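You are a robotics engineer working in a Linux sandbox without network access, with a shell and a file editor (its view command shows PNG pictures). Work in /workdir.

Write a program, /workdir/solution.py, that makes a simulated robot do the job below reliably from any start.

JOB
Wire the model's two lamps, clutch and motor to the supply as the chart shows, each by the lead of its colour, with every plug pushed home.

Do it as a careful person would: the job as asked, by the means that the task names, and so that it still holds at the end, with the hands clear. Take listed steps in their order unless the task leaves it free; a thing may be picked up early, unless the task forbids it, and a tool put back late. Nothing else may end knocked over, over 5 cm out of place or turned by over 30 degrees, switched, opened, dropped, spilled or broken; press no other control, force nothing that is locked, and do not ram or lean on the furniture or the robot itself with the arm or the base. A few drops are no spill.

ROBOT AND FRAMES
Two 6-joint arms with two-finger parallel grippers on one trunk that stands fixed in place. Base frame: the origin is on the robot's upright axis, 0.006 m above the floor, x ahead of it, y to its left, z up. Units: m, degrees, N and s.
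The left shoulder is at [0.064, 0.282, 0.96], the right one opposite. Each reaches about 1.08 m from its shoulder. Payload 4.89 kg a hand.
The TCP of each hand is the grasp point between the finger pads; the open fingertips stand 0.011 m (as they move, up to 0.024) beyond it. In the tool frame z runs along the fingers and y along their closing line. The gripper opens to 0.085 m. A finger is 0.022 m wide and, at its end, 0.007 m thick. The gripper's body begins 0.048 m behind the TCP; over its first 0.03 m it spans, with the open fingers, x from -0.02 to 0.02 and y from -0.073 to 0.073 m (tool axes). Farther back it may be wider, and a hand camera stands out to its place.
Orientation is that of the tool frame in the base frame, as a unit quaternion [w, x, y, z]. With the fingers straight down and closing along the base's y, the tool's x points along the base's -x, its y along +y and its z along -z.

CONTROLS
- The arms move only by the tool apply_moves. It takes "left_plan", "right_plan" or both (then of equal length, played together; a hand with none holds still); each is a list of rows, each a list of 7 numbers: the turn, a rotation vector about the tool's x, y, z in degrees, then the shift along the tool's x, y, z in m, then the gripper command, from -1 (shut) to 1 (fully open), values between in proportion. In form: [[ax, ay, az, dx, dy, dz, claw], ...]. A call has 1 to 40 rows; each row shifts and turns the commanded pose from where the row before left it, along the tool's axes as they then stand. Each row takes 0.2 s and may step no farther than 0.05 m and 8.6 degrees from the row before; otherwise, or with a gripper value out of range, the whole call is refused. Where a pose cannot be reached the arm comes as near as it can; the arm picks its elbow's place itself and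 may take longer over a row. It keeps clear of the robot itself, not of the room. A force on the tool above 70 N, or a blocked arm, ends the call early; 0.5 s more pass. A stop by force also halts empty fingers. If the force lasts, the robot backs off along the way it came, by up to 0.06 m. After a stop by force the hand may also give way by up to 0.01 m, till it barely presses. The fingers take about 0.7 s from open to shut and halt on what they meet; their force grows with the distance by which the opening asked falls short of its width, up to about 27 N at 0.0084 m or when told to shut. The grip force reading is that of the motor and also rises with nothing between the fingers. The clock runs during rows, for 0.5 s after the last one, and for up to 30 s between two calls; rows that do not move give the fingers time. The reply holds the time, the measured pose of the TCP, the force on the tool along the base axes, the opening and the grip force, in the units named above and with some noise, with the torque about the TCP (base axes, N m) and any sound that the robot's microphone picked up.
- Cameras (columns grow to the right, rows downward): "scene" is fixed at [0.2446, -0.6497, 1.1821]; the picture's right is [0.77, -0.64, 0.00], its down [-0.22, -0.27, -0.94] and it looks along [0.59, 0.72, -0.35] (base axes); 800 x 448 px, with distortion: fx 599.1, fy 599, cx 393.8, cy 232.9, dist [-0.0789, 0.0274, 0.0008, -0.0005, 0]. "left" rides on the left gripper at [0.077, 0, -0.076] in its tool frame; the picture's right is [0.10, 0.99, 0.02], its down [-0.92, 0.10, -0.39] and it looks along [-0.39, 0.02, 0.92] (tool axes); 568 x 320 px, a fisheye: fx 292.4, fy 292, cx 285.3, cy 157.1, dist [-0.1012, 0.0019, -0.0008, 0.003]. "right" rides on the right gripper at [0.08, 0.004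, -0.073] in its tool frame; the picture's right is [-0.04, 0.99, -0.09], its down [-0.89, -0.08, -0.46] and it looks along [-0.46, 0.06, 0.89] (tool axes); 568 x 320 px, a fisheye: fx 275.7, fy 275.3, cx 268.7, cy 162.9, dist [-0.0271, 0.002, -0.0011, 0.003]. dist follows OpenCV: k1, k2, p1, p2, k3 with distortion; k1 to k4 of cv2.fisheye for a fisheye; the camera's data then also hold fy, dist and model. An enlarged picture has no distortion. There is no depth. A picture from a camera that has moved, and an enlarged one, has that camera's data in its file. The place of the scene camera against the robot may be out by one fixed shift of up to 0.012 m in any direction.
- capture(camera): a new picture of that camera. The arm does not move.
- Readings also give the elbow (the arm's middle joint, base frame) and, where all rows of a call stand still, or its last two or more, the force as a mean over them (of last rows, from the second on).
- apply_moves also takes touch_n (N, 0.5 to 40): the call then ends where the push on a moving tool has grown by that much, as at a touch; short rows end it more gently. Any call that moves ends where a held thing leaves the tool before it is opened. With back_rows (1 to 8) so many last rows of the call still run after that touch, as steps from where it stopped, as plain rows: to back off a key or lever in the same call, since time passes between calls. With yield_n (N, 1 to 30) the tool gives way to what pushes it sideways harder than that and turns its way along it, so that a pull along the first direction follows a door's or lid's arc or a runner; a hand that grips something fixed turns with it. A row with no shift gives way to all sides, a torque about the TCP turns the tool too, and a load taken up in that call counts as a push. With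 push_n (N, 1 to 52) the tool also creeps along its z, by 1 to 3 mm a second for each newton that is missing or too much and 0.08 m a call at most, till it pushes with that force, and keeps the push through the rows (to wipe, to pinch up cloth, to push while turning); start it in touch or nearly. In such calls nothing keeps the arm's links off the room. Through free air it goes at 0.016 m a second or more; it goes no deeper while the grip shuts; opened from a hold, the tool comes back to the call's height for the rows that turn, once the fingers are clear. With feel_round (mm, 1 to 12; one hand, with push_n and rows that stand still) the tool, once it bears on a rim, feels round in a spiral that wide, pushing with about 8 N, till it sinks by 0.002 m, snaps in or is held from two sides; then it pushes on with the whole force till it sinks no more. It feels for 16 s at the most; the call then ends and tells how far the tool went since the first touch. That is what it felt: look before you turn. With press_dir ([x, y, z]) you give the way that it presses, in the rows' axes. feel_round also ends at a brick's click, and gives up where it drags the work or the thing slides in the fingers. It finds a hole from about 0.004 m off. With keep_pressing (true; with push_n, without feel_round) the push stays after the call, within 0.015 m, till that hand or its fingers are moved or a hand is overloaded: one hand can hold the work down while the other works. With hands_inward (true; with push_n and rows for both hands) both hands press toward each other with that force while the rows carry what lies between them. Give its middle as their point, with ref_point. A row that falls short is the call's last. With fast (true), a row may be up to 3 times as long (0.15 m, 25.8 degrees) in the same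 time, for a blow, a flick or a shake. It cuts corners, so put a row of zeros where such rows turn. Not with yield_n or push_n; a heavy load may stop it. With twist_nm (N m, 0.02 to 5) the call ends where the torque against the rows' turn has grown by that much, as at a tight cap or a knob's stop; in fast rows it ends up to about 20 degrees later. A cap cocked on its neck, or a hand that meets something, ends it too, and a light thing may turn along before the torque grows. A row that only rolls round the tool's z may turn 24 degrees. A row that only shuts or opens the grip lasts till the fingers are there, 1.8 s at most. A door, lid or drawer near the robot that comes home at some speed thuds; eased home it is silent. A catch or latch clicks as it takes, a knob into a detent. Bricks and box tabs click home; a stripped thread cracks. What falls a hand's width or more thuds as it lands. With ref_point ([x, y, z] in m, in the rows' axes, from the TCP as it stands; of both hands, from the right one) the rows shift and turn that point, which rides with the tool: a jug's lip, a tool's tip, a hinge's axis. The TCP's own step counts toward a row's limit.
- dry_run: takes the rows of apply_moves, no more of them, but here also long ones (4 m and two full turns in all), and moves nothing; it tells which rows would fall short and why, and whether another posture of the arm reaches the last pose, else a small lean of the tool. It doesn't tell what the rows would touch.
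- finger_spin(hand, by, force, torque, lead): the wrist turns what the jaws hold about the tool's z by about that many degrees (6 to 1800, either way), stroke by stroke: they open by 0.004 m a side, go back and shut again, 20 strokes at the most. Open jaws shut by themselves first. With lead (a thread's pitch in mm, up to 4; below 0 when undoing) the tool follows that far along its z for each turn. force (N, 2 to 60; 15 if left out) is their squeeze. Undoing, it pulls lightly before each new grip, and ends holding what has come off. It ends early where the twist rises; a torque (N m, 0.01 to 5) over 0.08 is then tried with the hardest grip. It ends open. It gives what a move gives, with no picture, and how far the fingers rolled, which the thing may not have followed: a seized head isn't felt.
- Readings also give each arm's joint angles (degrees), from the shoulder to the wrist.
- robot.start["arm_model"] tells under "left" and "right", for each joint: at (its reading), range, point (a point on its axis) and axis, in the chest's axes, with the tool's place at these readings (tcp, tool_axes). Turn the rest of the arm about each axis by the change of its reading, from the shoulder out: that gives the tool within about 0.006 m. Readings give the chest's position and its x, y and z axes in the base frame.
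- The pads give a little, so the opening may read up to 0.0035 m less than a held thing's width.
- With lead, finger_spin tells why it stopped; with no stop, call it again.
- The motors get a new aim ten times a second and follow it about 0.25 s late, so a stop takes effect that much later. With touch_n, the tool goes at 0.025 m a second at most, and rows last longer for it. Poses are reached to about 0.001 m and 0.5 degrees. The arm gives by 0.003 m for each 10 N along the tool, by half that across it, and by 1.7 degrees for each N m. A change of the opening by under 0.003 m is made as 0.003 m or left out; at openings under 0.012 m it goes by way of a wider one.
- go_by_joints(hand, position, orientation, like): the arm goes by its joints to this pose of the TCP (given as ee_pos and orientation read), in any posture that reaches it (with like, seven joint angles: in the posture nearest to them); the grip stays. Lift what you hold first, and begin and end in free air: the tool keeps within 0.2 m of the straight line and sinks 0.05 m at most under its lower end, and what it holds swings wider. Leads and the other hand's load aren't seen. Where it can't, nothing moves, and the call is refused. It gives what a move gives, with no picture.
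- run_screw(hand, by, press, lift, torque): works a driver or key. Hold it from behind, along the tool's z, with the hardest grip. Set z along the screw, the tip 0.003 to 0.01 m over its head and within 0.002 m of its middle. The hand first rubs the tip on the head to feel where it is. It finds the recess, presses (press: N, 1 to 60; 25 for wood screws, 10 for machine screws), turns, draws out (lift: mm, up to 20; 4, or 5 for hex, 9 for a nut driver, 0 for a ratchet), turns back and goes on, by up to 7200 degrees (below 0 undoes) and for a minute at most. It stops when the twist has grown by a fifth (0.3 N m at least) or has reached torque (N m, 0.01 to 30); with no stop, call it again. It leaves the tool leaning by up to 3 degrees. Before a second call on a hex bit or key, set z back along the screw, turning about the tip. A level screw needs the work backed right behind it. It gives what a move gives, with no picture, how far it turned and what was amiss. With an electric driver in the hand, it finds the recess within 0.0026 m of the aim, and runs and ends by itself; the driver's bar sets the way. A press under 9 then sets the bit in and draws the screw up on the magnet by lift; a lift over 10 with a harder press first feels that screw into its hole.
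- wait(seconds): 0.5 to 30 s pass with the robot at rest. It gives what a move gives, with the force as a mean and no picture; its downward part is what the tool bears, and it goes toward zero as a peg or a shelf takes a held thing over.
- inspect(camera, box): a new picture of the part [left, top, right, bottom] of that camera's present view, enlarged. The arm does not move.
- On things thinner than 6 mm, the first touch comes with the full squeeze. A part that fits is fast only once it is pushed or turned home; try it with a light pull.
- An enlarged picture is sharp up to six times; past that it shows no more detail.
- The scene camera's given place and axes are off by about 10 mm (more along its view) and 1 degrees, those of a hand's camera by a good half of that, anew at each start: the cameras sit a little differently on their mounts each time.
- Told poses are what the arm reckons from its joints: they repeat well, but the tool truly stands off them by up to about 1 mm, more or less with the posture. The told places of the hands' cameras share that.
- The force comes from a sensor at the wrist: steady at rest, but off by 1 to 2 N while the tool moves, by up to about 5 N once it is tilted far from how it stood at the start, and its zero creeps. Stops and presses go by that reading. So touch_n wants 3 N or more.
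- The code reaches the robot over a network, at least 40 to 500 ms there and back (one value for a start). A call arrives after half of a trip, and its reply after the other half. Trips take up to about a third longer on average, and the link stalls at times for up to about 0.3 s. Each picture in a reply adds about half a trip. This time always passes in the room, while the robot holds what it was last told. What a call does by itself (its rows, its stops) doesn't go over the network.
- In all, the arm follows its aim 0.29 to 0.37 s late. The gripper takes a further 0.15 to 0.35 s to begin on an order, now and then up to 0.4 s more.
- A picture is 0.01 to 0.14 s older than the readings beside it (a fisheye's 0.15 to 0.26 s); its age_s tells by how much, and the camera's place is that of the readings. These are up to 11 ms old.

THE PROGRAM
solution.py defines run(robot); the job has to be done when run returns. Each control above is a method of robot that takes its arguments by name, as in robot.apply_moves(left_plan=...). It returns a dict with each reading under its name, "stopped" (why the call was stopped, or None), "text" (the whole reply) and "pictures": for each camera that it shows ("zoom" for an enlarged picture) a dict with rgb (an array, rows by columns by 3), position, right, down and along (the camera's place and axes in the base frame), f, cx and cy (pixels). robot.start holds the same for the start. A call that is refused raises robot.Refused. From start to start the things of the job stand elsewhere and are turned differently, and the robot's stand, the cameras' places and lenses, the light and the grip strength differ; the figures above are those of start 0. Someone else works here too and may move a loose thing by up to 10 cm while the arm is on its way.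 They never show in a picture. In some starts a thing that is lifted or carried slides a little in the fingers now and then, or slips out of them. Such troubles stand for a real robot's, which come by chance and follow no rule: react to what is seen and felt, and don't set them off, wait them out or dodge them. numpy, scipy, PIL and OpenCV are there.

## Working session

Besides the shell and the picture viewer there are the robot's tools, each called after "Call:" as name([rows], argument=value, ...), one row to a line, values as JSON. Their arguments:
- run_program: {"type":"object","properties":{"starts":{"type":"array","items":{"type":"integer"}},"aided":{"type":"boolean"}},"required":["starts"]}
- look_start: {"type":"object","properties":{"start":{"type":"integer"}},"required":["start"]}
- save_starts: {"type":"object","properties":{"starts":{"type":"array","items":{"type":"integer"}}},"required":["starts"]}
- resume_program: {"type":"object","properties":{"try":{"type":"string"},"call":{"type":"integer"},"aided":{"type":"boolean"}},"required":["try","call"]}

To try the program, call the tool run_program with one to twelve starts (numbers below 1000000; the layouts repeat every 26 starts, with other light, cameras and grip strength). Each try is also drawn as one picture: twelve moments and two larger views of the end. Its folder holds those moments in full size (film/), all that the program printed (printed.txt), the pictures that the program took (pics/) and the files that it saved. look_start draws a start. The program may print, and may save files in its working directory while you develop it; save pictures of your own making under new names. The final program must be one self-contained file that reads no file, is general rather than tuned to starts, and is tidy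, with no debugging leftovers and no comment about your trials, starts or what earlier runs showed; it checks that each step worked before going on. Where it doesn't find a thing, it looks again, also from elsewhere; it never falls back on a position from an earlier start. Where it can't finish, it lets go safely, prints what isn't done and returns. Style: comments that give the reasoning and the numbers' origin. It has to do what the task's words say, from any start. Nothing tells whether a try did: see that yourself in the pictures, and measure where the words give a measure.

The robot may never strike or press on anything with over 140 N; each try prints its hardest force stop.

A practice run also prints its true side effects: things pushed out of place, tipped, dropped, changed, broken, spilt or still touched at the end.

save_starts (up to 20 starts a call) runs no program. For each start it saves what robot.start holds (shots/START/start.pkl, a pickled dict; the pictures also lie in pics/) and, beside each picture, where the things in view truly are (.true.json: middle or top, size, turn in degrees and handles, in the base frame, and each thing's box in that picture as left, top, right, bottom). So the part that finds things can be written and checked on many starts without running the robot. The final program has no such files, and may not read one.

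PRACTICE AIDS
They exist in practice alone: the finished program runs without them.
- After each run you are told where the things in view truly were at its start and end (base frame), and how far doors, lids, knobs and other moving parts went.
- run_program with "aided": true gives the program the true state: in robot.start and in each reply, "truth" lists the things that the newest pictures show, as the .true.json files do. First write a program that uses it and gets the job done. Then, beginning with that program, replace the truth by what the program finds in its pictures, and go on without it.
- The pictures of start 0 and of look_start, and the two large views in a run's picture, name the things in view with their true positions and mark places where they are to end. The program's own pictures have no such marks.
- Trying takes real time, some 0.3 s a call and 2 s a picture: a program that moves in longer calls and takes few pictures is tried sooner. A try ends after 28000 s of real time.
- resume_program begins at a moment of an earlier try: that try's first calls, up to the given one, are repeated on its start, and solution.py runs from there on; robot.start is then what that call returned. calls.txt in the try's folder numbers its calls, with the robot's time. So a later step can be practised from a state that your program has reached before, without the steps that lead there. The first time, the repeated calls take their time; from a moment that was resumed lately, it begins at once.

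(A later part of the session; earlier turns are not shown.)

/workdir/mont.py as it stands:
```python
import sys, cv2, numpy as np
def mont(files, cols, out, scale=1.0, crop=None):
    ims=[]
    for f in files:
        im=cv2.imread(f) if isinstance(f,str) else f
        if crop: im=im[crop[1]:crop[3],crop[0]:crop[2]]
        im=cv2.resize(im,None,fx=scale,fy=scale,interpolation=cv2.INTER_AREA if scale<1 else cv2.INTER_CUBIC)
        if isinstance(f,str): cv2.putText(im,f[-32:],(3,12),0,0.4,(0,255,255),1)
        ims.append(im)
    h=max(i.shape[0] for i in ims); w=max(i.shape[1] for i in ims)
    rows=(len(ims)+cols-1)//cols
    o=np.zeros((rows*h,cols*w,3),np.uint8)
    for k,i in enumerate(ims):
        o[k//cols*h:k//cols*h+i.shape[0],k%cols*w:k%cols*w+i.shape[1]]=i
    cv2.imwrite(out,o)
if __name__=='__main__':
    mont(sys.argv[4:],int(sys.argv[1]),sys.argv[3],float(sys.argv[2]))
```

View /workdir/tmp/m1.png

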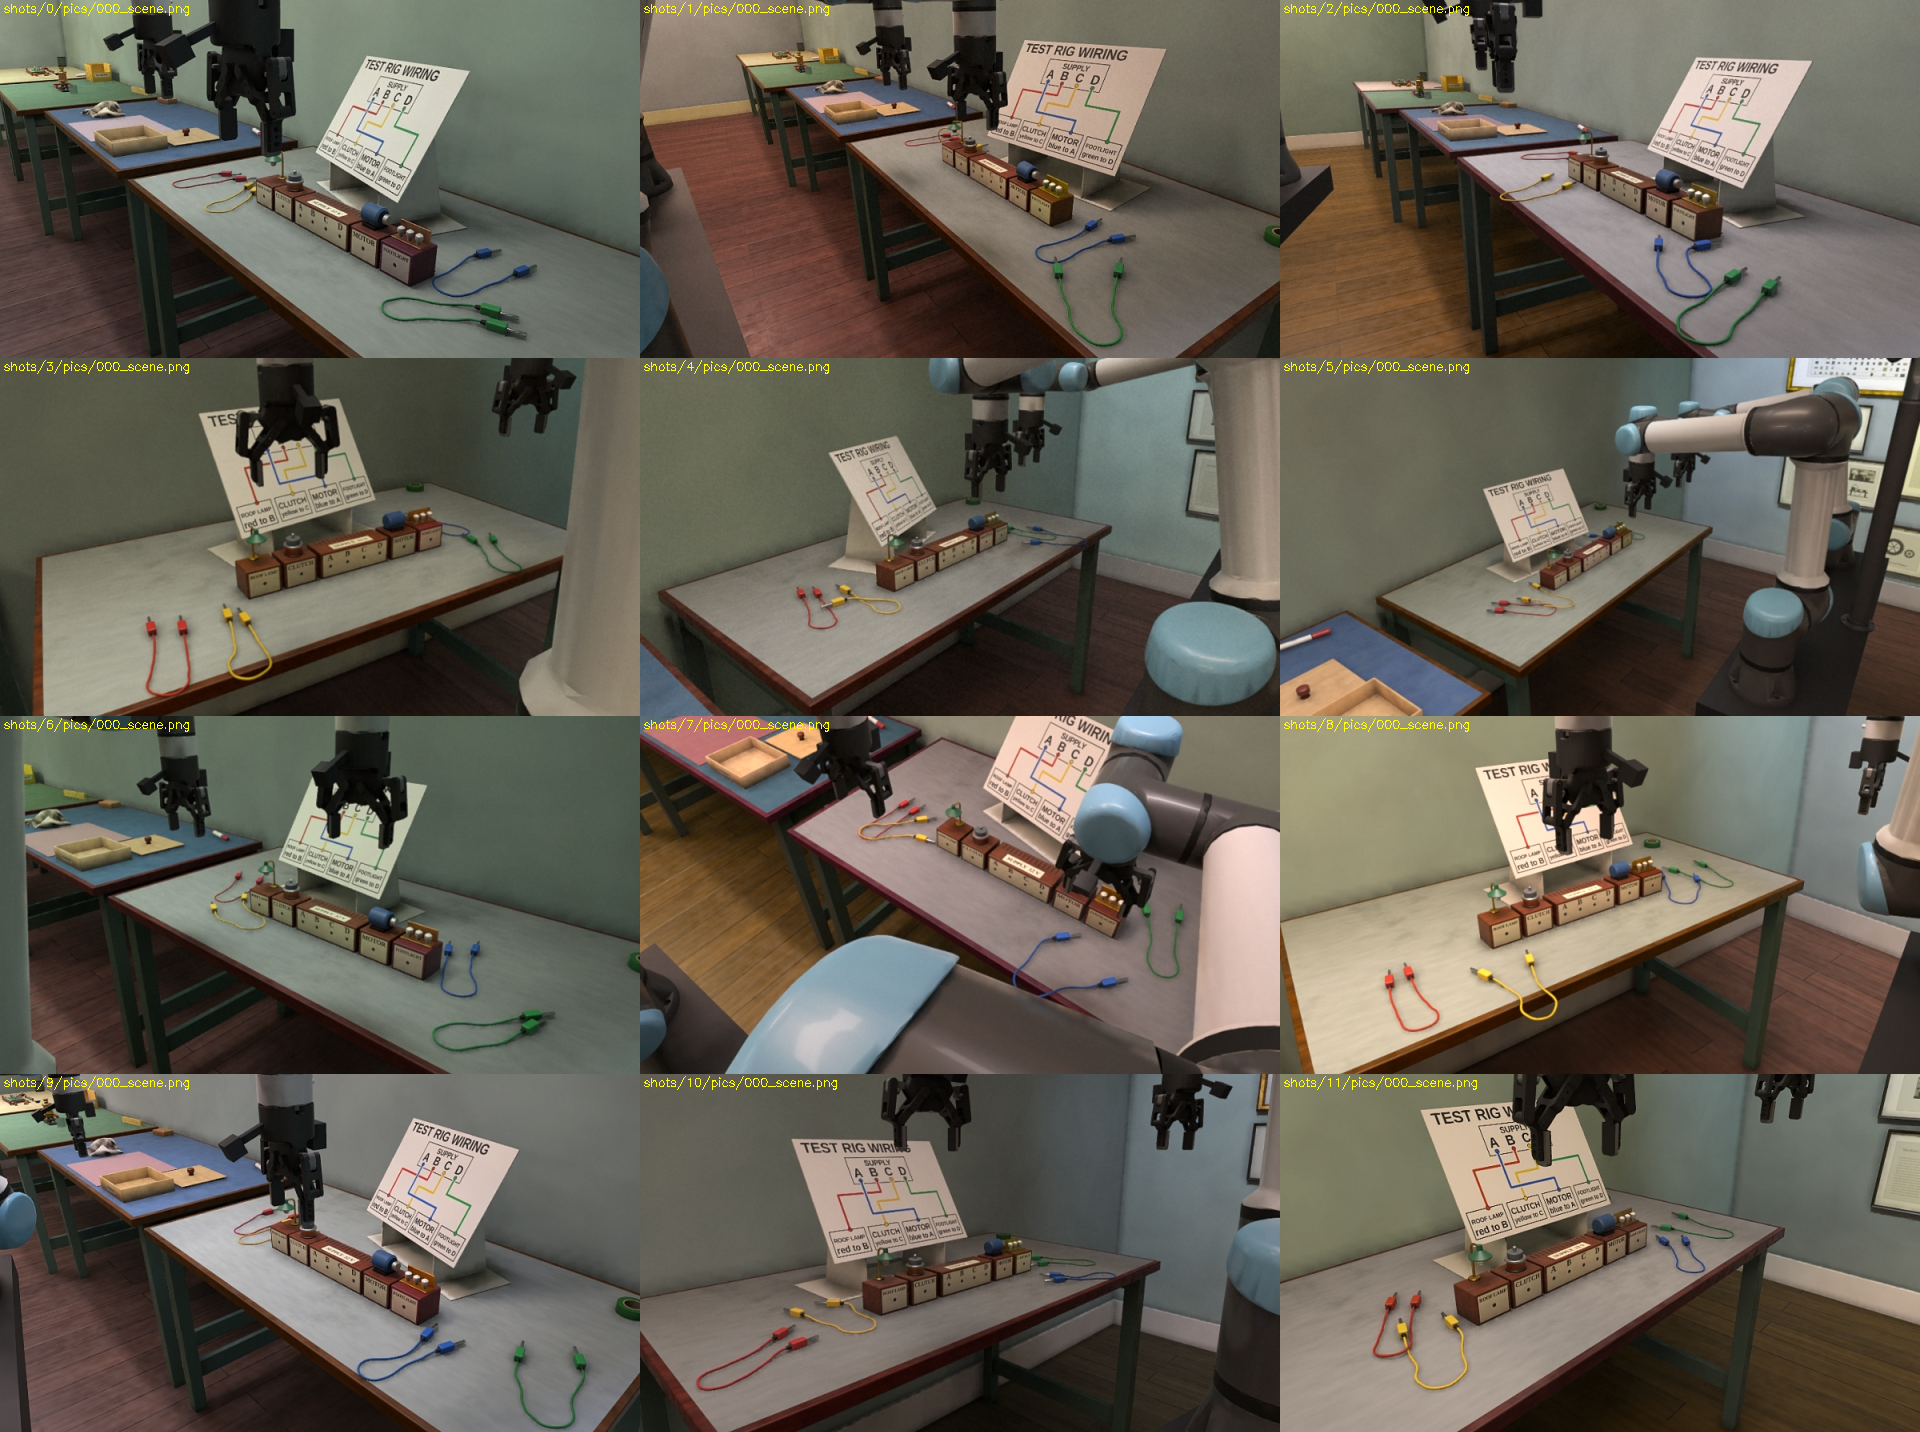

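View /workdir/tmp/m2.png

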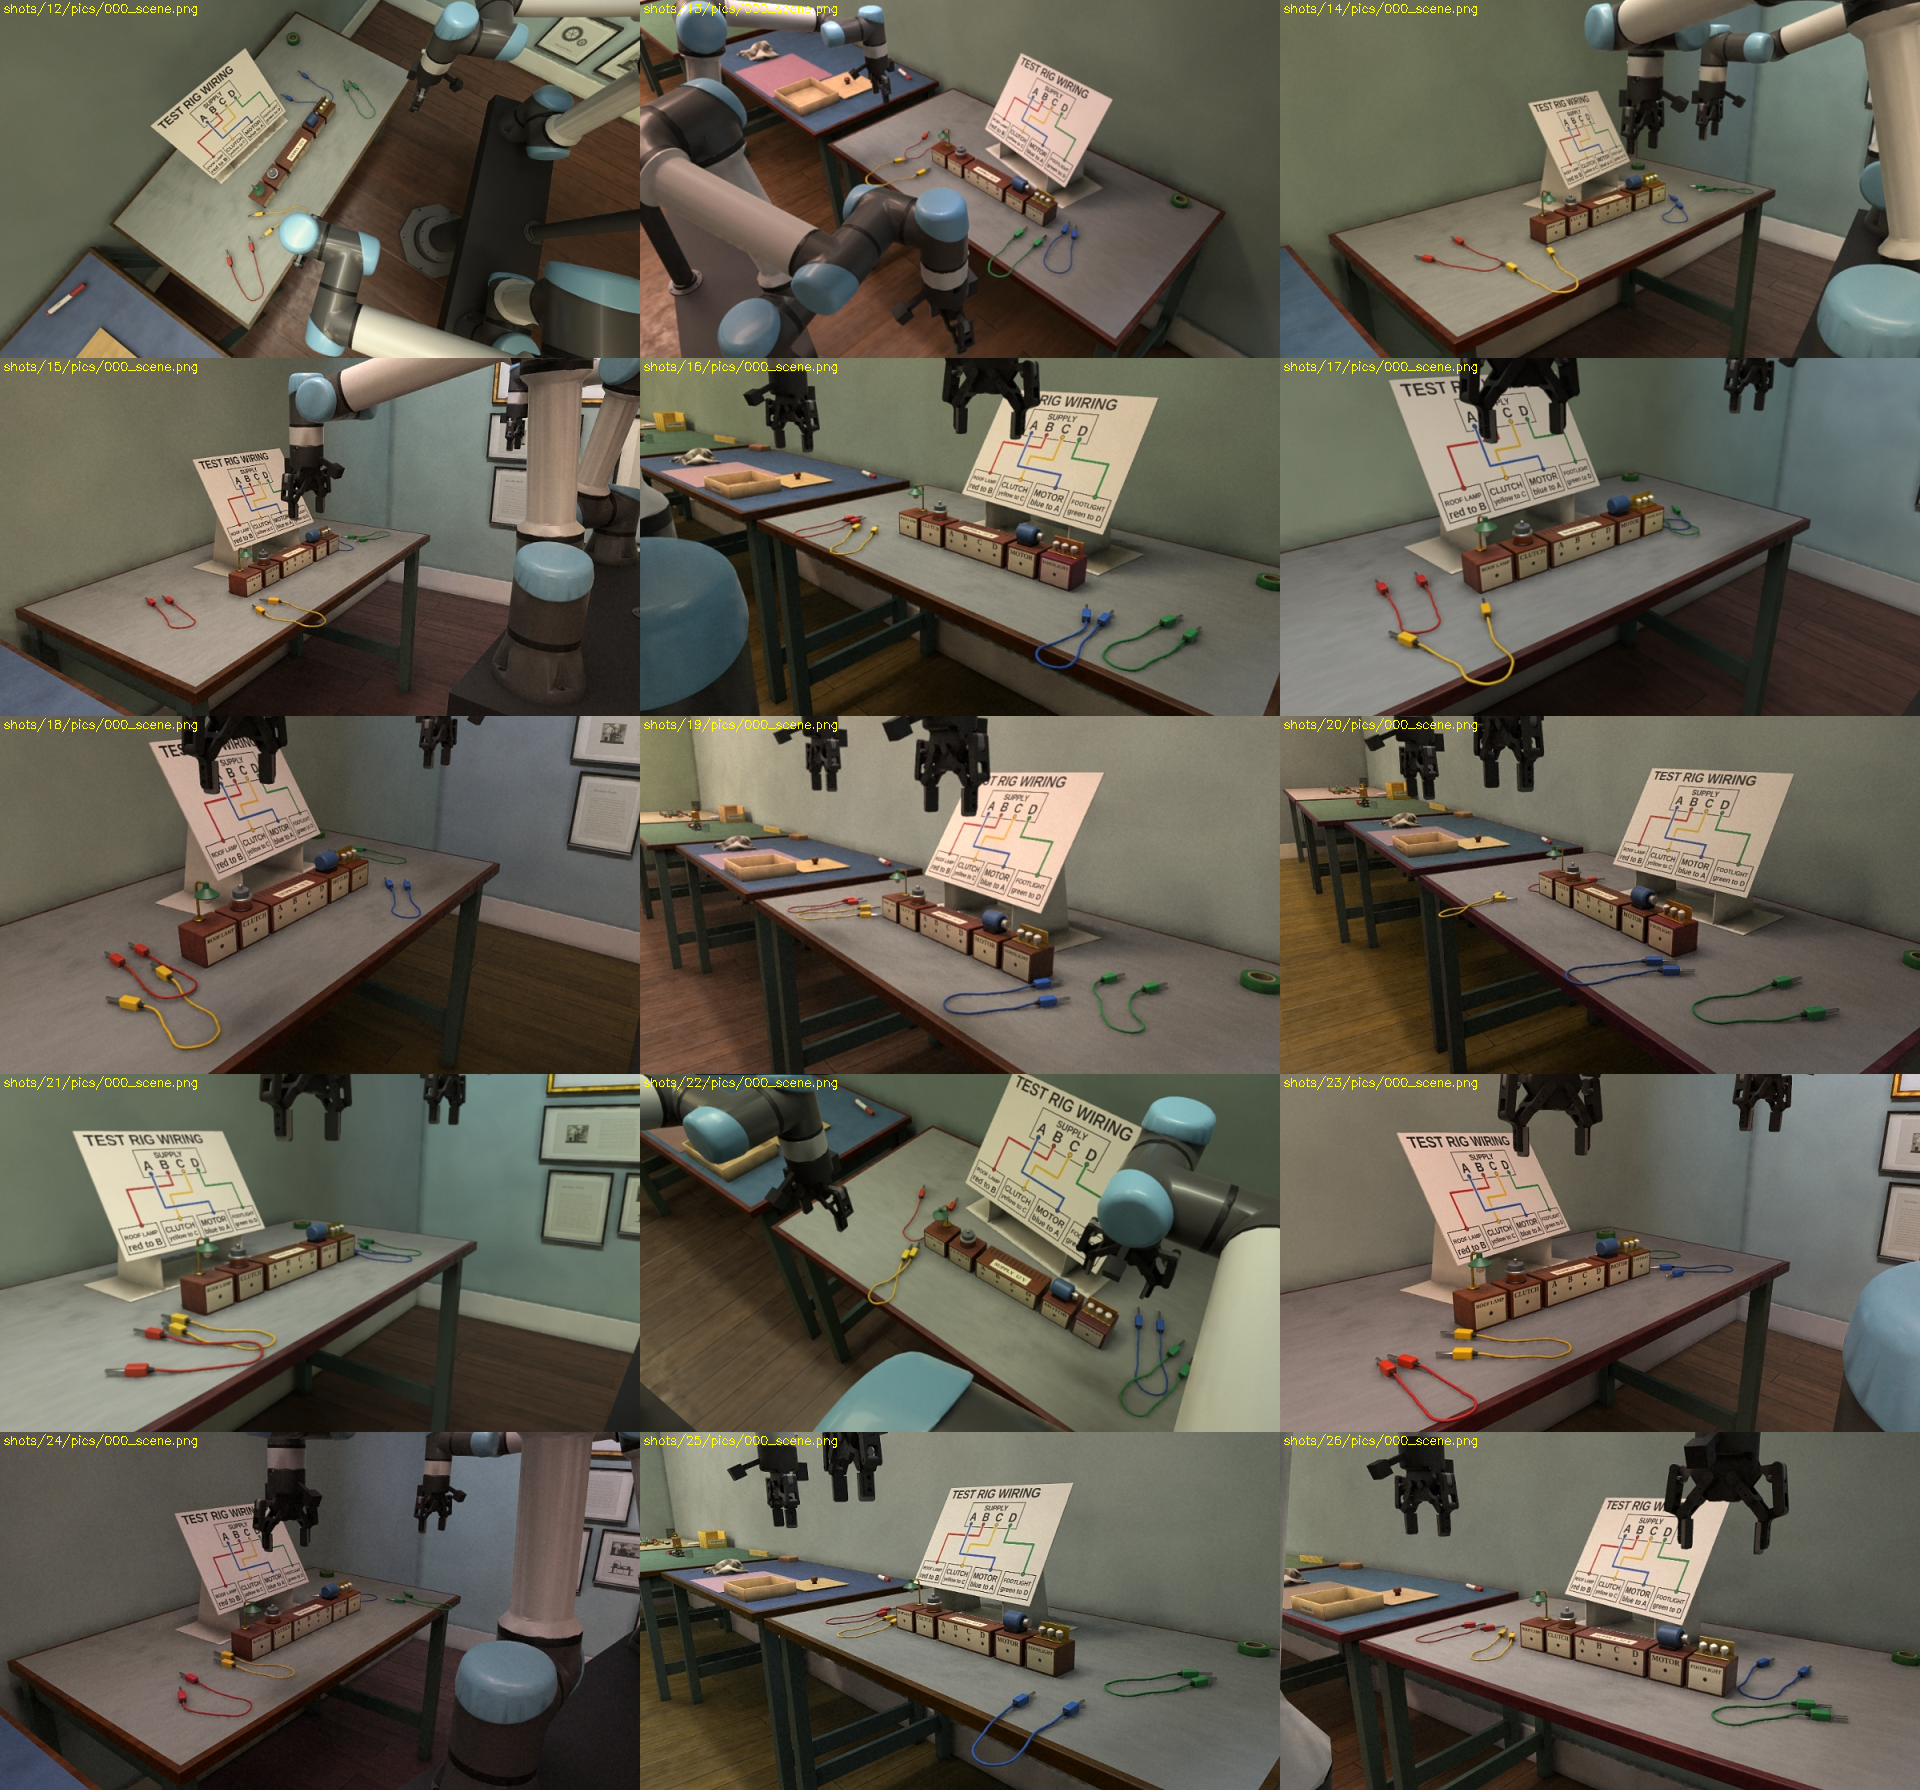

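```bash
cd /workdir; python3 -c "
import json,pickle,numpy as np
for s in range(40):
    T={}
    names=set()
    for c in ['scene','left','right']:
        for t in json.load(open(f'shots/{s}/pics/000_{c}.true.json'))['things']:
            names.add(t['name'])
            if 'plug' in t['name']: T[(t['name'],tuple(t['centre']))]=t
    d=pickle.load(open(f'shots/{s}/start.pkl','rb'))
    print(s,' '.join('%s(%.2f,%.2f,%d%s)'%(k[0][0],k[1][0],k[1][1],(t['yaw']+90+180)%360-180,'' if t['tilt']==90 else ',t%d'%t['tilt']) for k,t in sorted(T.items())), set(t['foot_top_z'][0] for t in T.values()), set(tuple(t['size']) for t in T.values()), [n for n in names if 'plug' not in n and 'lead' not in n])
"
python3 -c "
import pickle,numpy as np
from scipy.spatial.transform import Rotation as R
np.set_printoptions(precision=3,suppress=True)
for s in range(0,40,2):
    d=pickle.load(open(f'/workdir/shots/{s}/start.pkl','rb'))
    for h in ['left','right']:
        p=d['pictures'][h]; q=d[h+'_orientation']; M=R.from_quat(q[1:]+q[:1]).as_matrix()
        print(s,h[0],np.array(d[h+'_ee_pos']),np.array(q),M.T@(p['position']-d[h+'_ee_pos']),M.T@p['along'],p['rgb'].shape,p['f'],p.get('model'))
"
```

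```text
0 b(1.06,-0.30,-9) b(1.07,-0.22,-19) g(0.86,-0.38,-70) g(0.89,-0.35,-69) r(0.92,0.56,-38) r(0.93,0.49,-29) y(0.90,0.39,41) y(0.92,0.43,28) {0.734} {(0.016, 0.016, 0.061)} []
1 b(0.86,-0.42,-24) b(0.87,-0.35,4) g(0.68,-0.40,47) g(0.77,-0.47,25) r(1.02,0.37,-24) r(1.03,0.43,-35) y(1.03,0.24,-11,t95) {0.734} {(0.016, 0.016, 0.061)} []
2 b(0.83,0.00,65) b(0.91,-0.03,8) g(0.90,-0.14,27) g(0.93,-0.19,33) r(0.83,0.67,-35) r(0.85,0.74,-49) y(0.71,0.49,49) y(0.75,0.40,44) {0.745} {(0.015, 0.015, 0.058)} []
3 b(1.02,-0.14,46) b(1.06,-0.23,31) g(0.82,-0.33,-29) g(0.85,-0.27,-5) r(0.73,0.48,-1) r(0.75,0.53,3) y(0.72,0.36,4) y(0.74,0.39,-2) {0.738} {(0.015, 0.015, 0.06)} []
4 b(0.70,-0.38,35) b(0.76,-0.52,1) g(0.84,-0.42,12) g(0.85,-0.47,12) r(0.96,0.27,-21) r(0.99,0.30,-22) y(0.87,0.29,77) y(0.92,0.22,-6) {0.745} {(0.016, 0.016, 0.061)} []
5 b(1.02,-0.23,29) g(0.99,-0.43,-27) g(1.00,-0.37,-32,t88) r(0.90,0.46,29) r(0.93,0.42,29) y(0.88,0.36,1,t80) y(0.92,0.26,-10) {0.73, 0.726} {(0.015, 0.015, 0.059)} []
6 b(0.94,-0.23,21) b(0.98,-0.28,13) g(0.78,-0.47,-17) g(0.81,-0.46,-39) r(0.96,0.49,34) r(0.97,0.41,29) y(0.75,0.35,59) y(0.85,0.35,44) {0.748} {(0.016, 0.016, 0.06)} []
7 b(0.70,-0.26,-41) b(0.74,-0.13,-45) g(0.94,-0.23,33) g(0.97,-0.31,12) r(0.90,0.46,-7) r(0.91,0.50,-7) y(0.81,0.34,-76) y(0.88,0.40,-39,t89) {0.747} {(0.015, 0.015, 0.06)} []
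8 b(0.73,-0.69,-49) b(0.83,-0.65,-44) g(0.78,-0.81,-21) g(0.83,-0.70,-2) r(0.95,0.12,-18) r(0.95,0.16,-27) y(0.79,-0.07,-33) y(0.82,0.03,4) {0.732} {(0.015, 0.015, 0.059)} []
9 b(0.87,-0.24,21) b(0.87,-0.30,-6) g(0.97,-0.38,30) g(1.04,-0.45,45) r(0.90,0.55,8) r(0.95,0.47,6) y(0.91,0.44,7) {0.748} {(0.016, 0.016, 0.062)} []
10 b(0.74,0.02,75) b(0.78,-0.01,40) g(0.88,-0.06,83) g(0.95,-0.09,71) r(0.70,0.67,-70) r(0.76,0.69,-50) y(0.86,0.65,24) y(0.88,0.57,55) {0.75} {(0.015, 0.015, 0.058)} []
11 b(0.84,-0.12,-34) b(0.87,-0.08,-17) g(0.94,-0.15,27) g(0.99,-0.27,-1) r(0.94,0.55,-29) r(0.97,0.59,-29) y(0.82,0.53,2) y(0.85,0.61,-11) {0.732} {(0.016, 0.016, 0.061)} []
12 b(1.01,-0.38,-22) b(1.04,-0.24,-8) g(0.78,-0.41,-25) g(0.81,-0.39,-50) r(0.92,0.40,-50) r(0.97,0.48,-49) y(0.88,0.35,60) y(0.94,0.30,31) {0.741} {(0.016, 0.016, 0.06)} []
13 b(0.97,-0.31,30) b(0.98,-0.34,41) g(0.84,-0.25,15) g(0.86,-0.31,16) r(0.84,0.40,39) r(0.92,0.37,37) y(0.68,0.29,-10) y(0.72,0.18,12) {0.744} {(0.015, 0.015, 0.06)} []
14 b(0.68,-0.44,-48,t92) b(0.73,-0.49,-39) g(0.67,-0.64,48) g(0.71,-0.65,24,t88) r(1.03,0.28,13) r(1.05,0.16,-10) y(0.80,0.07,-35) y(0.83,0.19,-11) {0.731, 0.73} {(0.015, 0.015, 0.058)} []
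15 b(1.01,-0.23,-20) b(1.05,-0.16,-9) g(0.88,-0.25,70) g(0.95,-0.26,42) r(0.98,0.55,-7) r(1.01,0.59,-10) y(0.74,0.44,-14) y(0.75,0.38,25) {0.736} {(0.015, 0.015, 0.057)} []
16 b(0.72,-0.49,19) b(0.72,-0.53,-4) g(0.76,-0.67,-14) g(0.79,-0.63,-24) r(0.87,0.24,4) r(0.88,0.27,-16) y(0.83,0.20,22) y(0.84,0.15,32) {0.731} {(0.015, 0.015, 0.059)} []
17 b(0.97,-0.29,19) b(0.98,-0.34,19) g(0.91,-0.45,-30) g(0.93,-0.40,-32,t89) r(0.95,0.28,-4) r(0.96,0.35,0) y(0.76,0.38,22) y(0.76,0.23,-21) {0.736, 0.735} {(0.016, 0.016, 0.06)} []
18 b(0.70,-0.38,-55) b(0.74,-0.36,-47) g(0.97,-0.56,23) g(1.00,-0.50,13) r(0.93,0.22,-2) r(0.93,0.27,-2) y(0.80,0.34,21) y(0.83,0.25,-5) {0.739} {(0.016, 0.016, 0.061)} []
19 b(0.80,-0.32,-19) b(0.84,-0.27,-16) g(0.96,-0.32,-7) g(0.99,-0.38,-10) r(0.79,0.46,-5) r(0.79,0.43,-10) y(0.76,0.29,-32) y(0.79,0.36,-19) {0.742} {(0.015, 0.015, 0.058)} []
20 b(0.77,-0.36,-39) b(0.78,-0.31,-40) g(0.83,-0.58,-27) g(0.88,-0.50,-18) r(1.02,0.32,30) r(1.06,0.21,-14) y(0.75,0.21,-36) y(0.76,0.25,38) {0.742} {(0.015, 0.015, 0.059)} []
21 b(0.87,-0.22,-10) b(0.91,-0.25,-6) g(0.89,-0.31,-29) g(0.92,-0.37,-5) r(0.70,0.51,44) r(0.80,0.42,19) y(0.79,0.38,5) y(0.82,0.36,15) {0.737} {(0.015, 0.015, 0.059)} []
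22 b(0.90,-0.33,19) b(0.92,-0.38,19) g(0.83,-0.46,-9) g(0.87,-0.43,-18) r(1.00,0.37,26) r(1.00,0.26,11) y(0.77,0.25,15) y(0.79,0.23,16,t88) {0.736, 0.735} {(0.015, 0.015, 0.059)} []
23 b(0.79,-0.15,93) b(0.86,-0.16,64) g(0.95,-0.17,73) g(1.05,-0.13,75) r(0.71,0.56,8) r(0.72,0.53,28) y(0.69,0.46,54) y(0.76,0.43,44) {0.742} {(0.015, 0.015, 0.06)} []
24 b(0.98,-0.12,63) b(1.06,-0.12,54) g(0.86,-0.30,31) g(0.88,-0.40,-22) r(0.69,0.58,-19) r(0.76,0.53,12) y(0.78,0.43,21) y(0.82,0.41,20) {0.747} {(0.016, 0.016, 0.063)} []
25 b(0.76,-0.31,11) b(0.80,-0.38,10) g(1.07,-0.47,-15) g(1.09,-0.44,-39) r(0.86,0.39,16) r(0.89,0.43,-1) y(0.84,0.29,34) y(0.85,0.33,5) {0.732} {(0.015, 0.015, 0.059)} []
26 b(1.06,-0.30,-9) b(1.07,-0.22,-19) g(0.86,-0.38,-70) g(0.89,-0.35,-69) r(0.92,0.56,-38) r(0.93,0.49,-29) y(0.90,0.39,41) y(0.92,0.43,28) {0.734} {(0.016, 0.016, 0.061)} []
27 b(0.86,-0.42,-24) b(0.87,-0.35,4) g(0.68,-0.40,47) g(0.77,-0.47,25) r(1.02,0.37,-24) r(1.03,0.43,-35) y(0.99,0.19,-3) y(1.03,0.24,-11,t95) {0.734} {(0.016, 0.016, 0.061)} []
28 b(0.83,0.00,65) b(0.91,-0.03,8) g(0.90,-0.14,27) g(0.93,-0.19,33) r(0.83,0.67,-35) r(0.85,0.74,-49) y(0.71,0.49,49) y(0.75,0.40,44) {0.745} {(0.015, 0.015, 0.058)} []
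29 b(1.02,-0.14,46) b(1.06,-0.23,31) g(0.82,-0.33,-29) g(0.85,-0.27,-5) r(0.73,0.48,-1) r(0.75,0.53,3) y(0.72,0.36,4) y(0.74,0.39,-2) {0.738} {(0.015, 0.015, 0.06)} []
30 b(0.70,-0.38,35) b(0.76,-0.52,1) g(0.84,-0.42,12) g(0.85,-0.47,12) r(0.96,0.27,-21) r(0.99,0.30,-22) y(0.87,0.29,77) y(0.92,0.22,-6) {0.745} {(0.016, 0.016, 0.061)} []
31 b(0.95,-0.20,31) b(1.02,-0.23,29) g(0.99,-0.43,-27) g(1.00,-0.37,-32,t88) r(0.90,0.46,29) r(0.93,0.42,29) y(0.88,0.36,1,t80) y(0.92,0.26,-10) {0.73, 0.726} {(0.015, 0.015, 0.059)} []
32 b(0.94,-0.23,21) b(0.98,-0.28,13) g(0.78,-0.47,-17) g(0.81,-0.46,-39) r(0.96,0.49,34) r(0.97,0.41,29) y(0.75,0.35,59) y(0.85,0.35,44) {0.748} {(0.016, 0.016, 0.06)} []
33 b(0.70,-0.26,-41) b(0.74,-0.13,-45) g(0.94,-0.23,33) g(0.97,-0.31,12) r(0.90,0.46,-7) r(0.91,0.50,-7) y(0.81,0.34,-76) y(0.88,0.40,-39,t89) {0.747} {(0.015, 0.015, 0.06)} []
34 b(0.73,-0.69,-49) b(0.83,-0.65,-44) g(0.78,-0.81,-21) g(0.83,-0.70,-2) r(0.95,0.12,-18) r(0.95,0.16,-27) y(0.79,-0.07,-33) y(0.82,0.03,4) {0.732} {(0.015, 0.015, 0.059)} []
35 b(0.87,-0.24,21) b(0.87,-0.30,-6) g(0.97,-0.38,30) g(1.04,-0.45,45) r(0.90,0.55,8) r(0.95,0.47,6) y(0.91,0.44,7) y(0.91,0.33,-22) {0.748} {(0.016, 0.016, 0.062)} []
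36 b(0.74,0.02,75) b(0.78,-0.00,40) g(0.88,-0.06,83) g(0.95,-0.09,71) r(0.70,0.67,-70) r(0.76,0.69,-50) y(0.86,0.65,24) y(0.88,0.57,55) {0.75} {(0.015, 0.015, 0.058)} []
37 b(0.84,-0.12,-34) b(0.87,-0.08,-17) g(0.94,-0.15,27) g(0.99,-0.27,-1) r(0.94,0.55,-29) r(0.97,0.59,-29) y(0.82,0.53,2) y(0.85,0.61,-11) {0.732} {(0.016, 0.016, 0.061)} []
38 b(1.01,-0.38,-22) b(1.04,-0.24,-8) g(0.78,-0.41,-25) g(0.81,-0.39,-50) r(0.92,0.40,-50) r(0.97,0.48,-49) y(0.88,0.35,60) y(0.94,0.30,31) {0.741} {(0.016, 0.016, 0.06)} []
39 b(0.97,-0.31,30) b(0.98,-0.34,41) g(0.84,-0.25,15) g(0.86,-0.31,16) r(0.84,0.40,39) r(0.92,0.37,37) y(0.68,0.29,-10) y(0.72,0.18,12) {0.744} {(0.015, 0.015, 0.06)} []
0 l [0.618 0.302 1.044] [ 0.     0.     1.    -0.001] [ 0.077  0.001 -0.075] [-0.385  0.024  0.922] (320, 568, 3) 292.4 fisheye
0 r [ 0.522 -0.204  1.054] [0. 0. 1. 0.] [ 0.081  0.004 -0.073] [-0.462  0.059  0.885] (320, 568, 3) 275.7 fisheye
2 l [0.543 0.37  1.053] [0.001 0.    1.    0.001] [ 0.081  0.005 -0.077] [-0.465  0.035  0.885] (320, 568, 3) 277.3 fisheye
2 r [ 0.557 -0.06   1.042] [ 0.    -0.001  1.     0.   ] [ 0.082 -0.005 -0.074] [-0.499 -0.003  0.867] (320, 568, 3) 286.5 fisheye
4 l [0.553 0.093 1.038] [0. 0. 1. 0.] [ 0.08  -0.    -0.076] [-0.426  0.001  0.905] (320, 568, 3) 283.9 fisheye
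4 r [ 0.69  -0.337  1.029] [0.    0.001 1.    0.   ] [ 0.076 -0.006 -0.074] [-0.428 -0.037  0.903] (320, 568, 3) 276.9 fisheye
6 l [0.611 0.242 1.014] [ 0.    -0.001  1.    -0.002] [ 0.079 -0.005 -0.073] [-0.405 -0.014  0.914] (320, 568, 3) 284.6 fisheye
6 r [ 0.609 -0.207  1.074] [0. 0. 1. 0.] [ 0.078  0.    -0.079] [-0.452 -0.023  0.892] (320, 568, 3) 272.1 fisheye
8 l [ 0.561 -0.003  1.053] [0. 0. 1. 0.] [ 0.078  0.    -0.076] [-0.48  -0.006  0.877] (320, 568, 3) 283.5 fisheye
8 r [ 0.316 -0.721  1.005] [0. 0. 1. 0.] [ 0.08  -0.001 -0.075] [-0.362 -0.033  0.931] (320, 568, 3) 280.6 fisheye
10 l [0.567 0.49  1.096] [0. 0. 1. 0.] [ 0.08  -0.004 -0.077] [-0.4   -0.029  0.916] (320, 568, 3) 281.7 fisheye
10 r [ 0.473 -0.036  1.101] [0. 0. 1. 0.] [ 0.087 -0.002 -0.078] [-0.439 -0.05   0.897] (320, 568, 3) 272.5 fisheye
12 l [0.685 0.331 1.014] [0.    0.001 1.    0.   ] [ 0.078 -0.003 -0.08 ] [-0.413 -0.021  0.91 ] (320, 568, 3) 268.8 fisheye
12 r [ 0.527 -0.191  1.083] [-0.001  0.001  1.     0.001] [ 0.076 -0.    -0.073] [-0.439  0.033  0.898] (320, 568, 3) 269.9 fisheye
14 l [0.56  0.033 1.032] [0. 0. 1. 0.] [ 0.083 -0.001 -0.078] [-0.383 -0.03   0.923] (320, 568, 3) 277.3 fisheye
14 r [ 0.571 -0.378  0.994] [ 0.     0.     1.    -0.001] [ 0.087  0.001 -0.079] [-0.41  -0.038  0.911] (320, 568, 3) 290.4 fisheye
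16 l [0.582 0.127 0.997] [0. 0. 1. 0.] [ 0.078 -0.001 -0.072] [-0.348 -0.062  0.935] (320, 568, 3) 265.5 fisheye
16 r [ 0.548 -0.37   1.069] [0.    0.001 1.    0.   ] [ 0.085 -0.004 -0.075] [-0.351  0.064  0.934] (320, 568, 3) 265.4 fisheye
18 l [0.628 0.225 1.079] [ 0.001 -0.001  1.     0.   ] [ 0.078  0.003 -0.076] [-0.487 -0.058  0.872] (320, 568, 3) 262.1 fisheye
18 r [ 0.657 -0.407  1.044] [ 0.    -0.001  1.     0.   ] [ 0.085 -0.    -0.078] [-0.463 -0.001  0.886] (320, 568, 3) 281.0 fisheye
20 l [0.535 0.166 1.037] [ 0.    -0.001  1.     0.   ] [ 0.084  0.005 -0.075] [-0.442 -0.011  0.897] (320, 568, 3) 281.8 fisheye
20 r [ 0.506 -0.24   1.08 ] [0. 0. 1. 0.] [ 0.084 -0.001 -0.073] [-0.42  -0.024  0.907] (320, 568, 3) 289.2 fisheye
22 l [0.553 0.256 1.024] [0. 0. 1. 0.] [ 0.081 -0.002 -0.079] [-0.458 -0.013  0.889] (320, 568, 3) 295.6 fisheye
22 r [ 0.684 -0.275  1.056] [0. 0. 1. 0.] [ 0.08   0.005 -0.074] [-0.412  0.053  0.909] (320, 568, 3) 276.0 fisheye
24 l [0.59  0.369 1.079] [ 0.    -0.001  1.     0.   ] [ 0.08   0.    -0.077] [-0.424  0.019  0.905] (320, 568, 3) 277.3 fisheye
24 r [ 0.645 -0.193  1.054] [0. 0. 1. 0.] [ 0.084  0.006 -0.075] [-0.402  0.033  0.915] (320, 568, 3) 276.5 fisheye
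26 l [0.572 0.259 1.045] [0. 0. 1. 0.] [ 0.083  0.007 -0.076] [-0.418 -0.01   0.908] (320, 568, 3) 284.9 fisheye
26 r [ 0.615 -0.257  1.046] [0. 0. 1. 0.] [ 0.082  0.001 -0.073] [-0.476  0.013  0.879] (320, 568, 3) 272.3 fisheye
28 l [0.503 0.38  1.067] [0. 0. 1. 0.] [ 0.077 -0.002 -0.073] [-0.493  0.043  0.869] (320, 568, 3) 273.0 fisheye
28 r [ 0.56  -0.017  1.088] [ 0.    -0.001  1.     0.   ] [ 0.08  -0.001 -0.079] [-0.378 -0.028  0.925] (320, 568, 3) 282.5 fisheye
30 l [0.585 0.148 1.027] [0. 0. 1. 0.] [ 0.075 -0.005 -0.074] [-0.431 -0.066  0.9  ] (320, 568, 3) 298.4 fisheye
30 r [ 0.582 -0.386  1.101] [0.001 0.    1.    0.   ] [ 0.082 -0.005 -0.074] [-0.443  0.015  0.896] (320, 568, 3) 292.2 fisheye
32 l [0.607 0.34  1.109] [-0.001  0.     1.     0.   ] [ 0.081  0.006 -0.075] [-0.419  0.016  0.908] (320, 568, 3) 285.3 fisheye
32 r [ 0.672 -0.349  1.016] [-0.001  0.     1.     0.001] [ 0.081  0.004 -0.078] [-0.457 -0.016  0.889] (320, 568, 3) 275.5 fisheye
34 l [0.644 0.058 1.004] [0. 0. 1. 0.] [ 0.081 -0.001 -0.079] [-0.407 -0.066  0.911] (320, 568, 3) 268.1 fisheye
34 r [ 0.338 -0.729  1.014] [0. 0. 1. 0.] [ 0.079 -0.005 -0.076] [-0.505  0.029  0.863] (320, 568, 3) 280.9 fisheye
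36 l [0.502 0.446 1.093] [ 0.002 -0.001  1.    -0.003] [ 0.079  0.002 -0.076] [-0.371  0.012  0.929] (320, 568, 3) 286.9 fisheye
36 r [ 0.618 -0.043  1.014] [0. 0. 1. 0.] [ 0.077 -0.003 -0.076] [-0.475 -0.031  0.879] (320, 568, 3) 285.8 fisheye
38 l [0.666 0.264 1.013] [0. 0. 1. 0.] [ 0.075 -0.004 -0.073] [-0.425 -0.062  0.903] (320, 568, 3) 296.8 fisheye
38 r [ 0.534 -0.17   1.06 ] [0. 0. 1. 0.] [ 0.079  0.005 -0.077] [-0.428  0.016  0.904] (320, 568, 3) 280.6 fisheye
```

Call:
look_start(start=16)

```text
time_s: 0.0
left_ee_pos: [0.5817, 0.1269, 0.9966]
left_orientation: [0.0, 0.0, 1.0, 0.0]
left_contact_force: [0.0, 0.0, 0.0]
left_moment: [0.0, 0.0, 0.0]
left_width: 0.0852
left_gripper_force: 0.1
left_joint angles: [16.4, 15.5, 0.0, 94.0, 109.5, 90.0, 16.3]
left_elbow: [0.1671, 0.3809, 1.3701]
right_ee_pos: [0.5484, -0.3704, 1.0695]
right_orientation: [0.0, 0.001, 1.0, 0.0]
right_contact_force: [0.0, 0.0, 0.0]
right_moment: [0.0, 0.0, 0.0]
right_width: 0.0852
right_gripper_force: 0.1
right_joint angles: [-10.0, -1.7, 0.0, 102.5, 100.8, 90.0, -10.0]
right_elbow: [0.049, -0.411, 1.3851]
chest position: [0.0001, 0.0001, 0.96]
chest axes: [[1.0, -0.0005, 0.0], [0.0005, 1.0, 0.0], [0.0, 0.0, 1.0]]
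pictures: runs/003_start16/pics/000_scene.png, runs/003_start16/pics/000_right.png, runs/003_start16/pics/000_left.png
```

```bash
cd /workdir; cat > lib0.py <<'E'
import numpy as np, pickle, cv2
from scipy.spatial.transform import Rotation as Rot
np.set_printoptions(precision=4,suppress=True,linewidth=160)
def q2m(q): return Rot.from_quat([q[1],q[2],q[3],q[0]]).as_matrix()
DOWN=np.diag([-1.,1,-1])
def ori(yaw=0,tilt=0,roll=0):
    return Rot.from_euler('z',yaw,degrees=True).as_matrix()@Rot.from_euler('y',-tilt,degrees=True).as_matrix()@Rot.from_euler('x',roll,degrees=True).as_matrix()@DOWN
LOG=[]
class Arm:
    def __init__(s,robot,h):
        s.r=robot; s.h=h; s.upd(robot.start); s.claw=1.0 if s.w>0.08 else (-1 if robot.start[h+'_gripper_force']>10 else s.w/0.0425-1)
    def upd(s,d):
        s.d=d; s.p=np.array(d[s.h+'_ee_pos']); s.R=q2m(d[s.h+'_orientation']); s.w=d[s.h+'_width']; s.f=np.array(d[s.h+'_contact_force'])
    def rows(s,p,R,step=0.04,ang=8):
        rv=Rot.from_matrix(s.R.T@R).as_rotvec(); d=np.array(p)-s.p
        n=int(max(1,np.ceil(np.linalg.norm(d)/step),np.ceil(np.degrees(np.linalg.norm(rv))/ang)))
        out=[]
        for i in range(n):
            Ri=s.R@Rot.from_rotvec(rv*i/n).as_matrix()
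            out.append([*np.degrees(rv/n),*(Ri.T@d/n),s.claw])
        return [[float(x) for x in r] for r in out]
    def play(s,rows,**k):
        d=s.r.apply_moves(**{s.h+'_plan':rows},**k); s.upd(d); return d
    def go(s,p,R=None,step=0.04,still=0,**k):
        R=s.R if R is None else R
        d=s.play(s.rows(p,R,step)+[[0,0,0,0,0,0,s.claw]]*still,**k)
        print(s.h,'go',np.array(p),'->',s.p,'err',np.degrees(Rot.from_matrix(s.R.T@R).as_rotvec()),'f',s.f,'w',s.w,d['stopped'],list(d.get('pictures',{})))
        return d
    def grip(s,w):
        s.claw=max(-1,min(1,w/0.0425-1)); d=s.play([[0,0,0,0,0,0,s.claw]]*2); print('grip',w,s.w,d[s.h+'_gripper_force'],s.f); return d
    def cap(s,tag=''):
        d=s.r.capture(camera=s.h); p=d['pictures'][s.h]; LOG.append((tag,s.h,s.p,s.R,p,d.get('truth'))); return p
    def zoom(s,box,tag=''):
        d=s.r.inspect(camera=s.h,box=[int(b) for b in box]); p=d['pictures']['zoom']; LOG.append((tag,s.h,s.p,s.R,p,d.get('truth'))); return p
def dump(): pickle.dump(LOG,open('log.pkl','wb'))
E
cat lib0.py > solution.py; cat >> solution.py <<'E'
def run(robot):
    L=Arm(robot,'left'); R=Arm(robot,'right')
    d=R.go([0.72,-0.05,0.93],ori(0,25)); print(d['text']); print(d.keys())
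    d=robot.capture(camera='right'); print(d['text']); print(d.keys())
    p=R.zoom([150,40,434,200]); print({k:(v if k!='rgb' else v.shape) for k,v in p.items()})
    p=R.zoom([0,0,568,320]); print({k:(v if k!='rgb' else v.shape) for k,v in p.items()})
    p=R.zoom([250,100,310,160]); print({k:(v if k!='rgb' else v.shape) for k,v in p.items()})
    R.go([0.80,0.03,0.83],ori(0,30),still=2)
    R.cap(); R.zoom([150,80,434,240])
    R.go([0.87,-0.36,0.86],ori(0,0),still=2)
    R.go([0.88,-0.365,0.80],ori(-70,0),still=2)
    R.cap(); R.zoom([150,120,434,280])
    R.grip(0.03); R.cap(); R.grip(0); R.cap(); R.zoom([200,220,378,320])
    dump()
E
```

```text
(no output)
```

Call:
run_program(starts=[0], aided=true)

```text
start 0: the program ran to its end; ended at 16 s after 17 calls; force stops 0; side effects: none; picture: runs/004_start0/film.png
truly, at the start (base frame, m): red lead middle [0.814, 0.564, 0.737]; red plug middle [0.921, 0.555, 0.742], turned -128.0 degrees; red plug middle [0.931, 0.489, 0.742], turned -119.0 degrees; yellow lead middle [0.802, 0.36, 0.737]; yellow plug middle [0.916, 0.435, 0.742], turned -62.0 degrees; yellow plug middle [0.904, 0.393, 0.742], turned -49.0 degrees; blue lead middle [0.949, -0.245, 0.737]; blue plug middle [1.073, -0.219, 0.742], turned -109.0 degrees; blue plug middle [1.065, -0.305, 0.742], turned -99.0 degrees; green lead middle [0.813, -0.263, 0.737]; green plug middle [0.893, -0.35, 0.742], turned -159.0 degrees; green plug middle [0.861, -0.38, 0.742], turned -160.0 degrees
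truly, at the end (base frame, m): red lead middle [0.814, 0.564, 0.737]; red plug middle [0.921, 0.555, 0.742], turned -128.0 degrees; red plug middle [0.931, 0.489, 0.742], turned -119.0 degrees; yellow lead middle [0.802, 0.36, 0.737]; yellow plug middle [0.916, 0.435, 0.742], turned -62.0 degrees; yellow plug middle [0.904, 0.393, 0.742], turned -49.0 degrees; blue lead middle [0.949, -0.245, 0.737]; blue plug middle [1.073, -0.219, 0.742], turned -109.0 degrees; blue plug middle [1.065, -0.305, 0.742], turned -99.0 degrees; green lead middle [0.813, -0.263, 0.737]; green plug middle [0.893, -0.35, 0.742], turned -159.0 degrees; green plug middle [0.861, -0.38, 0.742], turned -160.0 degrees; insulating tape middle [1.27, -0.49, 0.743], turned -143.0 degrees
me_s: 2.2
left_ee_pos: [0.6178, 0.3021, 1.0444]
left_orientation: [0.001, 0.0, 1.0, -0.001]
left_contact_force: [-0.4, 0.2, 0.3]
left_moment: [-0.02, -0.06, 0.0]
left_width: 0.0851
left_gripper_force: 0.1
left_joint angles: [-1.7, 9.9, 0.0, 93.8, 103.7, 89.9, -1.7]
left_elbow: [0.133, 0.4151, 1.3789]
right_ee_pos: [0.7196, -0.0491, 0.9305]
right_orientation: [0.216, -0.001, 0.976, 0.001]
right_contact_force: [-0.1, -0.7, 1.3]
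right_moment: [0.09, 0.02, 0.07]
right_width: 0.0851
right_gripper_force: 0.2
right_joint angles: [22.0, 32.9, 0.0, 88.8, 145.0, 98.9, 20.1]
right_elbow: [0.2709, -0.3269, 1.3171]
right joints allow a turn about the tool's z of: [150.0, -190.0]
chest position: [-0.0001, -0.0, 0.96]
chest axes: [[1.0, 0.0001, 0.0], [-0.0001, 1.0, 0.0], [0.0, 0.0, 1.0]]
dict_keys(['stopped', 'text', 'time_s', 'left_ee_pos', 'left_orientation', 'left_contact_force', 'left_moment', 'left_width', 'left_gripper_force', 'left_joint angles', 'left_elbow', 'right_ee_pos', 'right_orientation', 'right_contact_force', 'right_moment', 'right_width', 'right_gripper_force', 'right_joint angles', 'right_elbow', "right joints allow a turn about the tool's z of", 'chest position', 'chest axes', 'truth', 'pictures'])
taken
dict_keys(['stopped', 'text', 'taken', 'truth', 'pictures'])
{'position': array([ 0.6156, -0.0459,  0.9619]), 'right': array([0.0001, 0.9947, 0.1029]), 'down': array([ 0.6102, -0.0816,  0.788 ]), 'along': array([ 0.7923,  0.0627, -0.6069]), 'f': 449.8, 'cx': 226.0, 'cy': 375.9, 'age_s': 0.16, 'rgb': (568, 568, 3)}
{'position': array([ 0.6156, -0.046 ,  0.962 ]), 'right': array([-0.    ,  0.9947,  0.1032]), 'down': array([ 0.6099, -0.0818,  0.7882]), 'along': array([ 0.7925,  0.0629, -0.6066]), 'f': 132.4, 'cx': 283.8, 'cy': 283.8, 'age_s': 0.16, 'rgb': (568, 568, 3)}
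{'position': array([ 0.6155, -0.046 ,  0.9619]), 'right': array([0.0004, 0.9947, 0.1033]), 'down': array([ 0.6097, -0.0821,  0.7883]), 'along': array([ 0.7926,  0.0627, -0.6064]), 'f': 2118.9, 'cx': 194.3, 'cy': 543.7, 'age_s': 0.173, 'rgb': (568, 568, 3)}
right go [0.8  0.03 0.83] -> [0.8008 0.0294 0.8292] err [-0.1107 -0.3438  0.0296] f [ 0.  -1.3  1.2] w 0.0851 None []
right go [ 0.87 -0.36  0.86] -> [ 0.8693 -0.36    0.8603] err [ 0.1146  0.2292 -0.2292] f [-0.2  0.4 -0.2] w 0.0851 None []
right go [ 0.88  -0.365  0.8  ] -> [ 0.88   -0.3653  0.8005] err [-0.122   0.2253  0.3633] f [-0.1 -0.2 -0.1] w 0.0851 None []
grip 0.03 0.0295 0.0 [-0.6 -0.2  0.2]
grip 0 0.0 21.8 [-0.5 -0.2  0.1]
```

```bash
cd /workdir; ls runs/004_start0 runs/004_start0/pics; cat runs/004_start0/calls.txt | cut -c1-150; head -3 runs/004_start0/printed.txt; python3 mont.py 3 1 tmp/m1.png runs/004_start0/pics/*zoom*.png; python3 mont.py 3 1 tmp/m2.png runs/004_start0/pics/*right*.png
```

```text
runs/004_start0:
calls.txt
film
film.png
log.pkl
pics
printed.txt
solution.py

runs/004_start0/pics:
000_left.json
000_left.png
000_right.json
000_right.png
000_scene.json
000_scene.png
002_right.json
002_right.png
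003_zoom.json
003_zoom.png
004_zoom.json
004_zoom.png
005_zoom.json
005_zoom.png
007_right.json
007_right.png
009_zoom.json
009_zoom.png
013_right.json
013_right.png
014_zoom.json
014_zoom.png
016_right.json
016_right.png
018_right.json
018_right.png
019_zoom.json
019_zoom.png
1 2.2 s apply_moves
2 2.3 s capture
3 2.5 s inspect
4 2.7 s inspect
5 2.9 s inspect
6 4.9 s apply_moves
7 5.0 s capture
8 5.2 s inspect
9 8.5 s apply_moves
10 11.5 s apply_moves
11 11.6 s capture
12 11.8 s inspect
13 13.7 s apply_moves
14 13.8 s capture
15 15.7 s apply_moves
16 15.8 s capture
17 15.9 s inspect
right go [ 0.72 -0.05  0.93] -> [ 0.7196 -0.0491  0.9305] err [ 0.1367 -0.0419  0.0871] f [-0.1 -0.7  1.3] w 0.0851 None []
time_s: 2.2
left_ee_pos: [0.6178, 0.3021, 1.0444]
```

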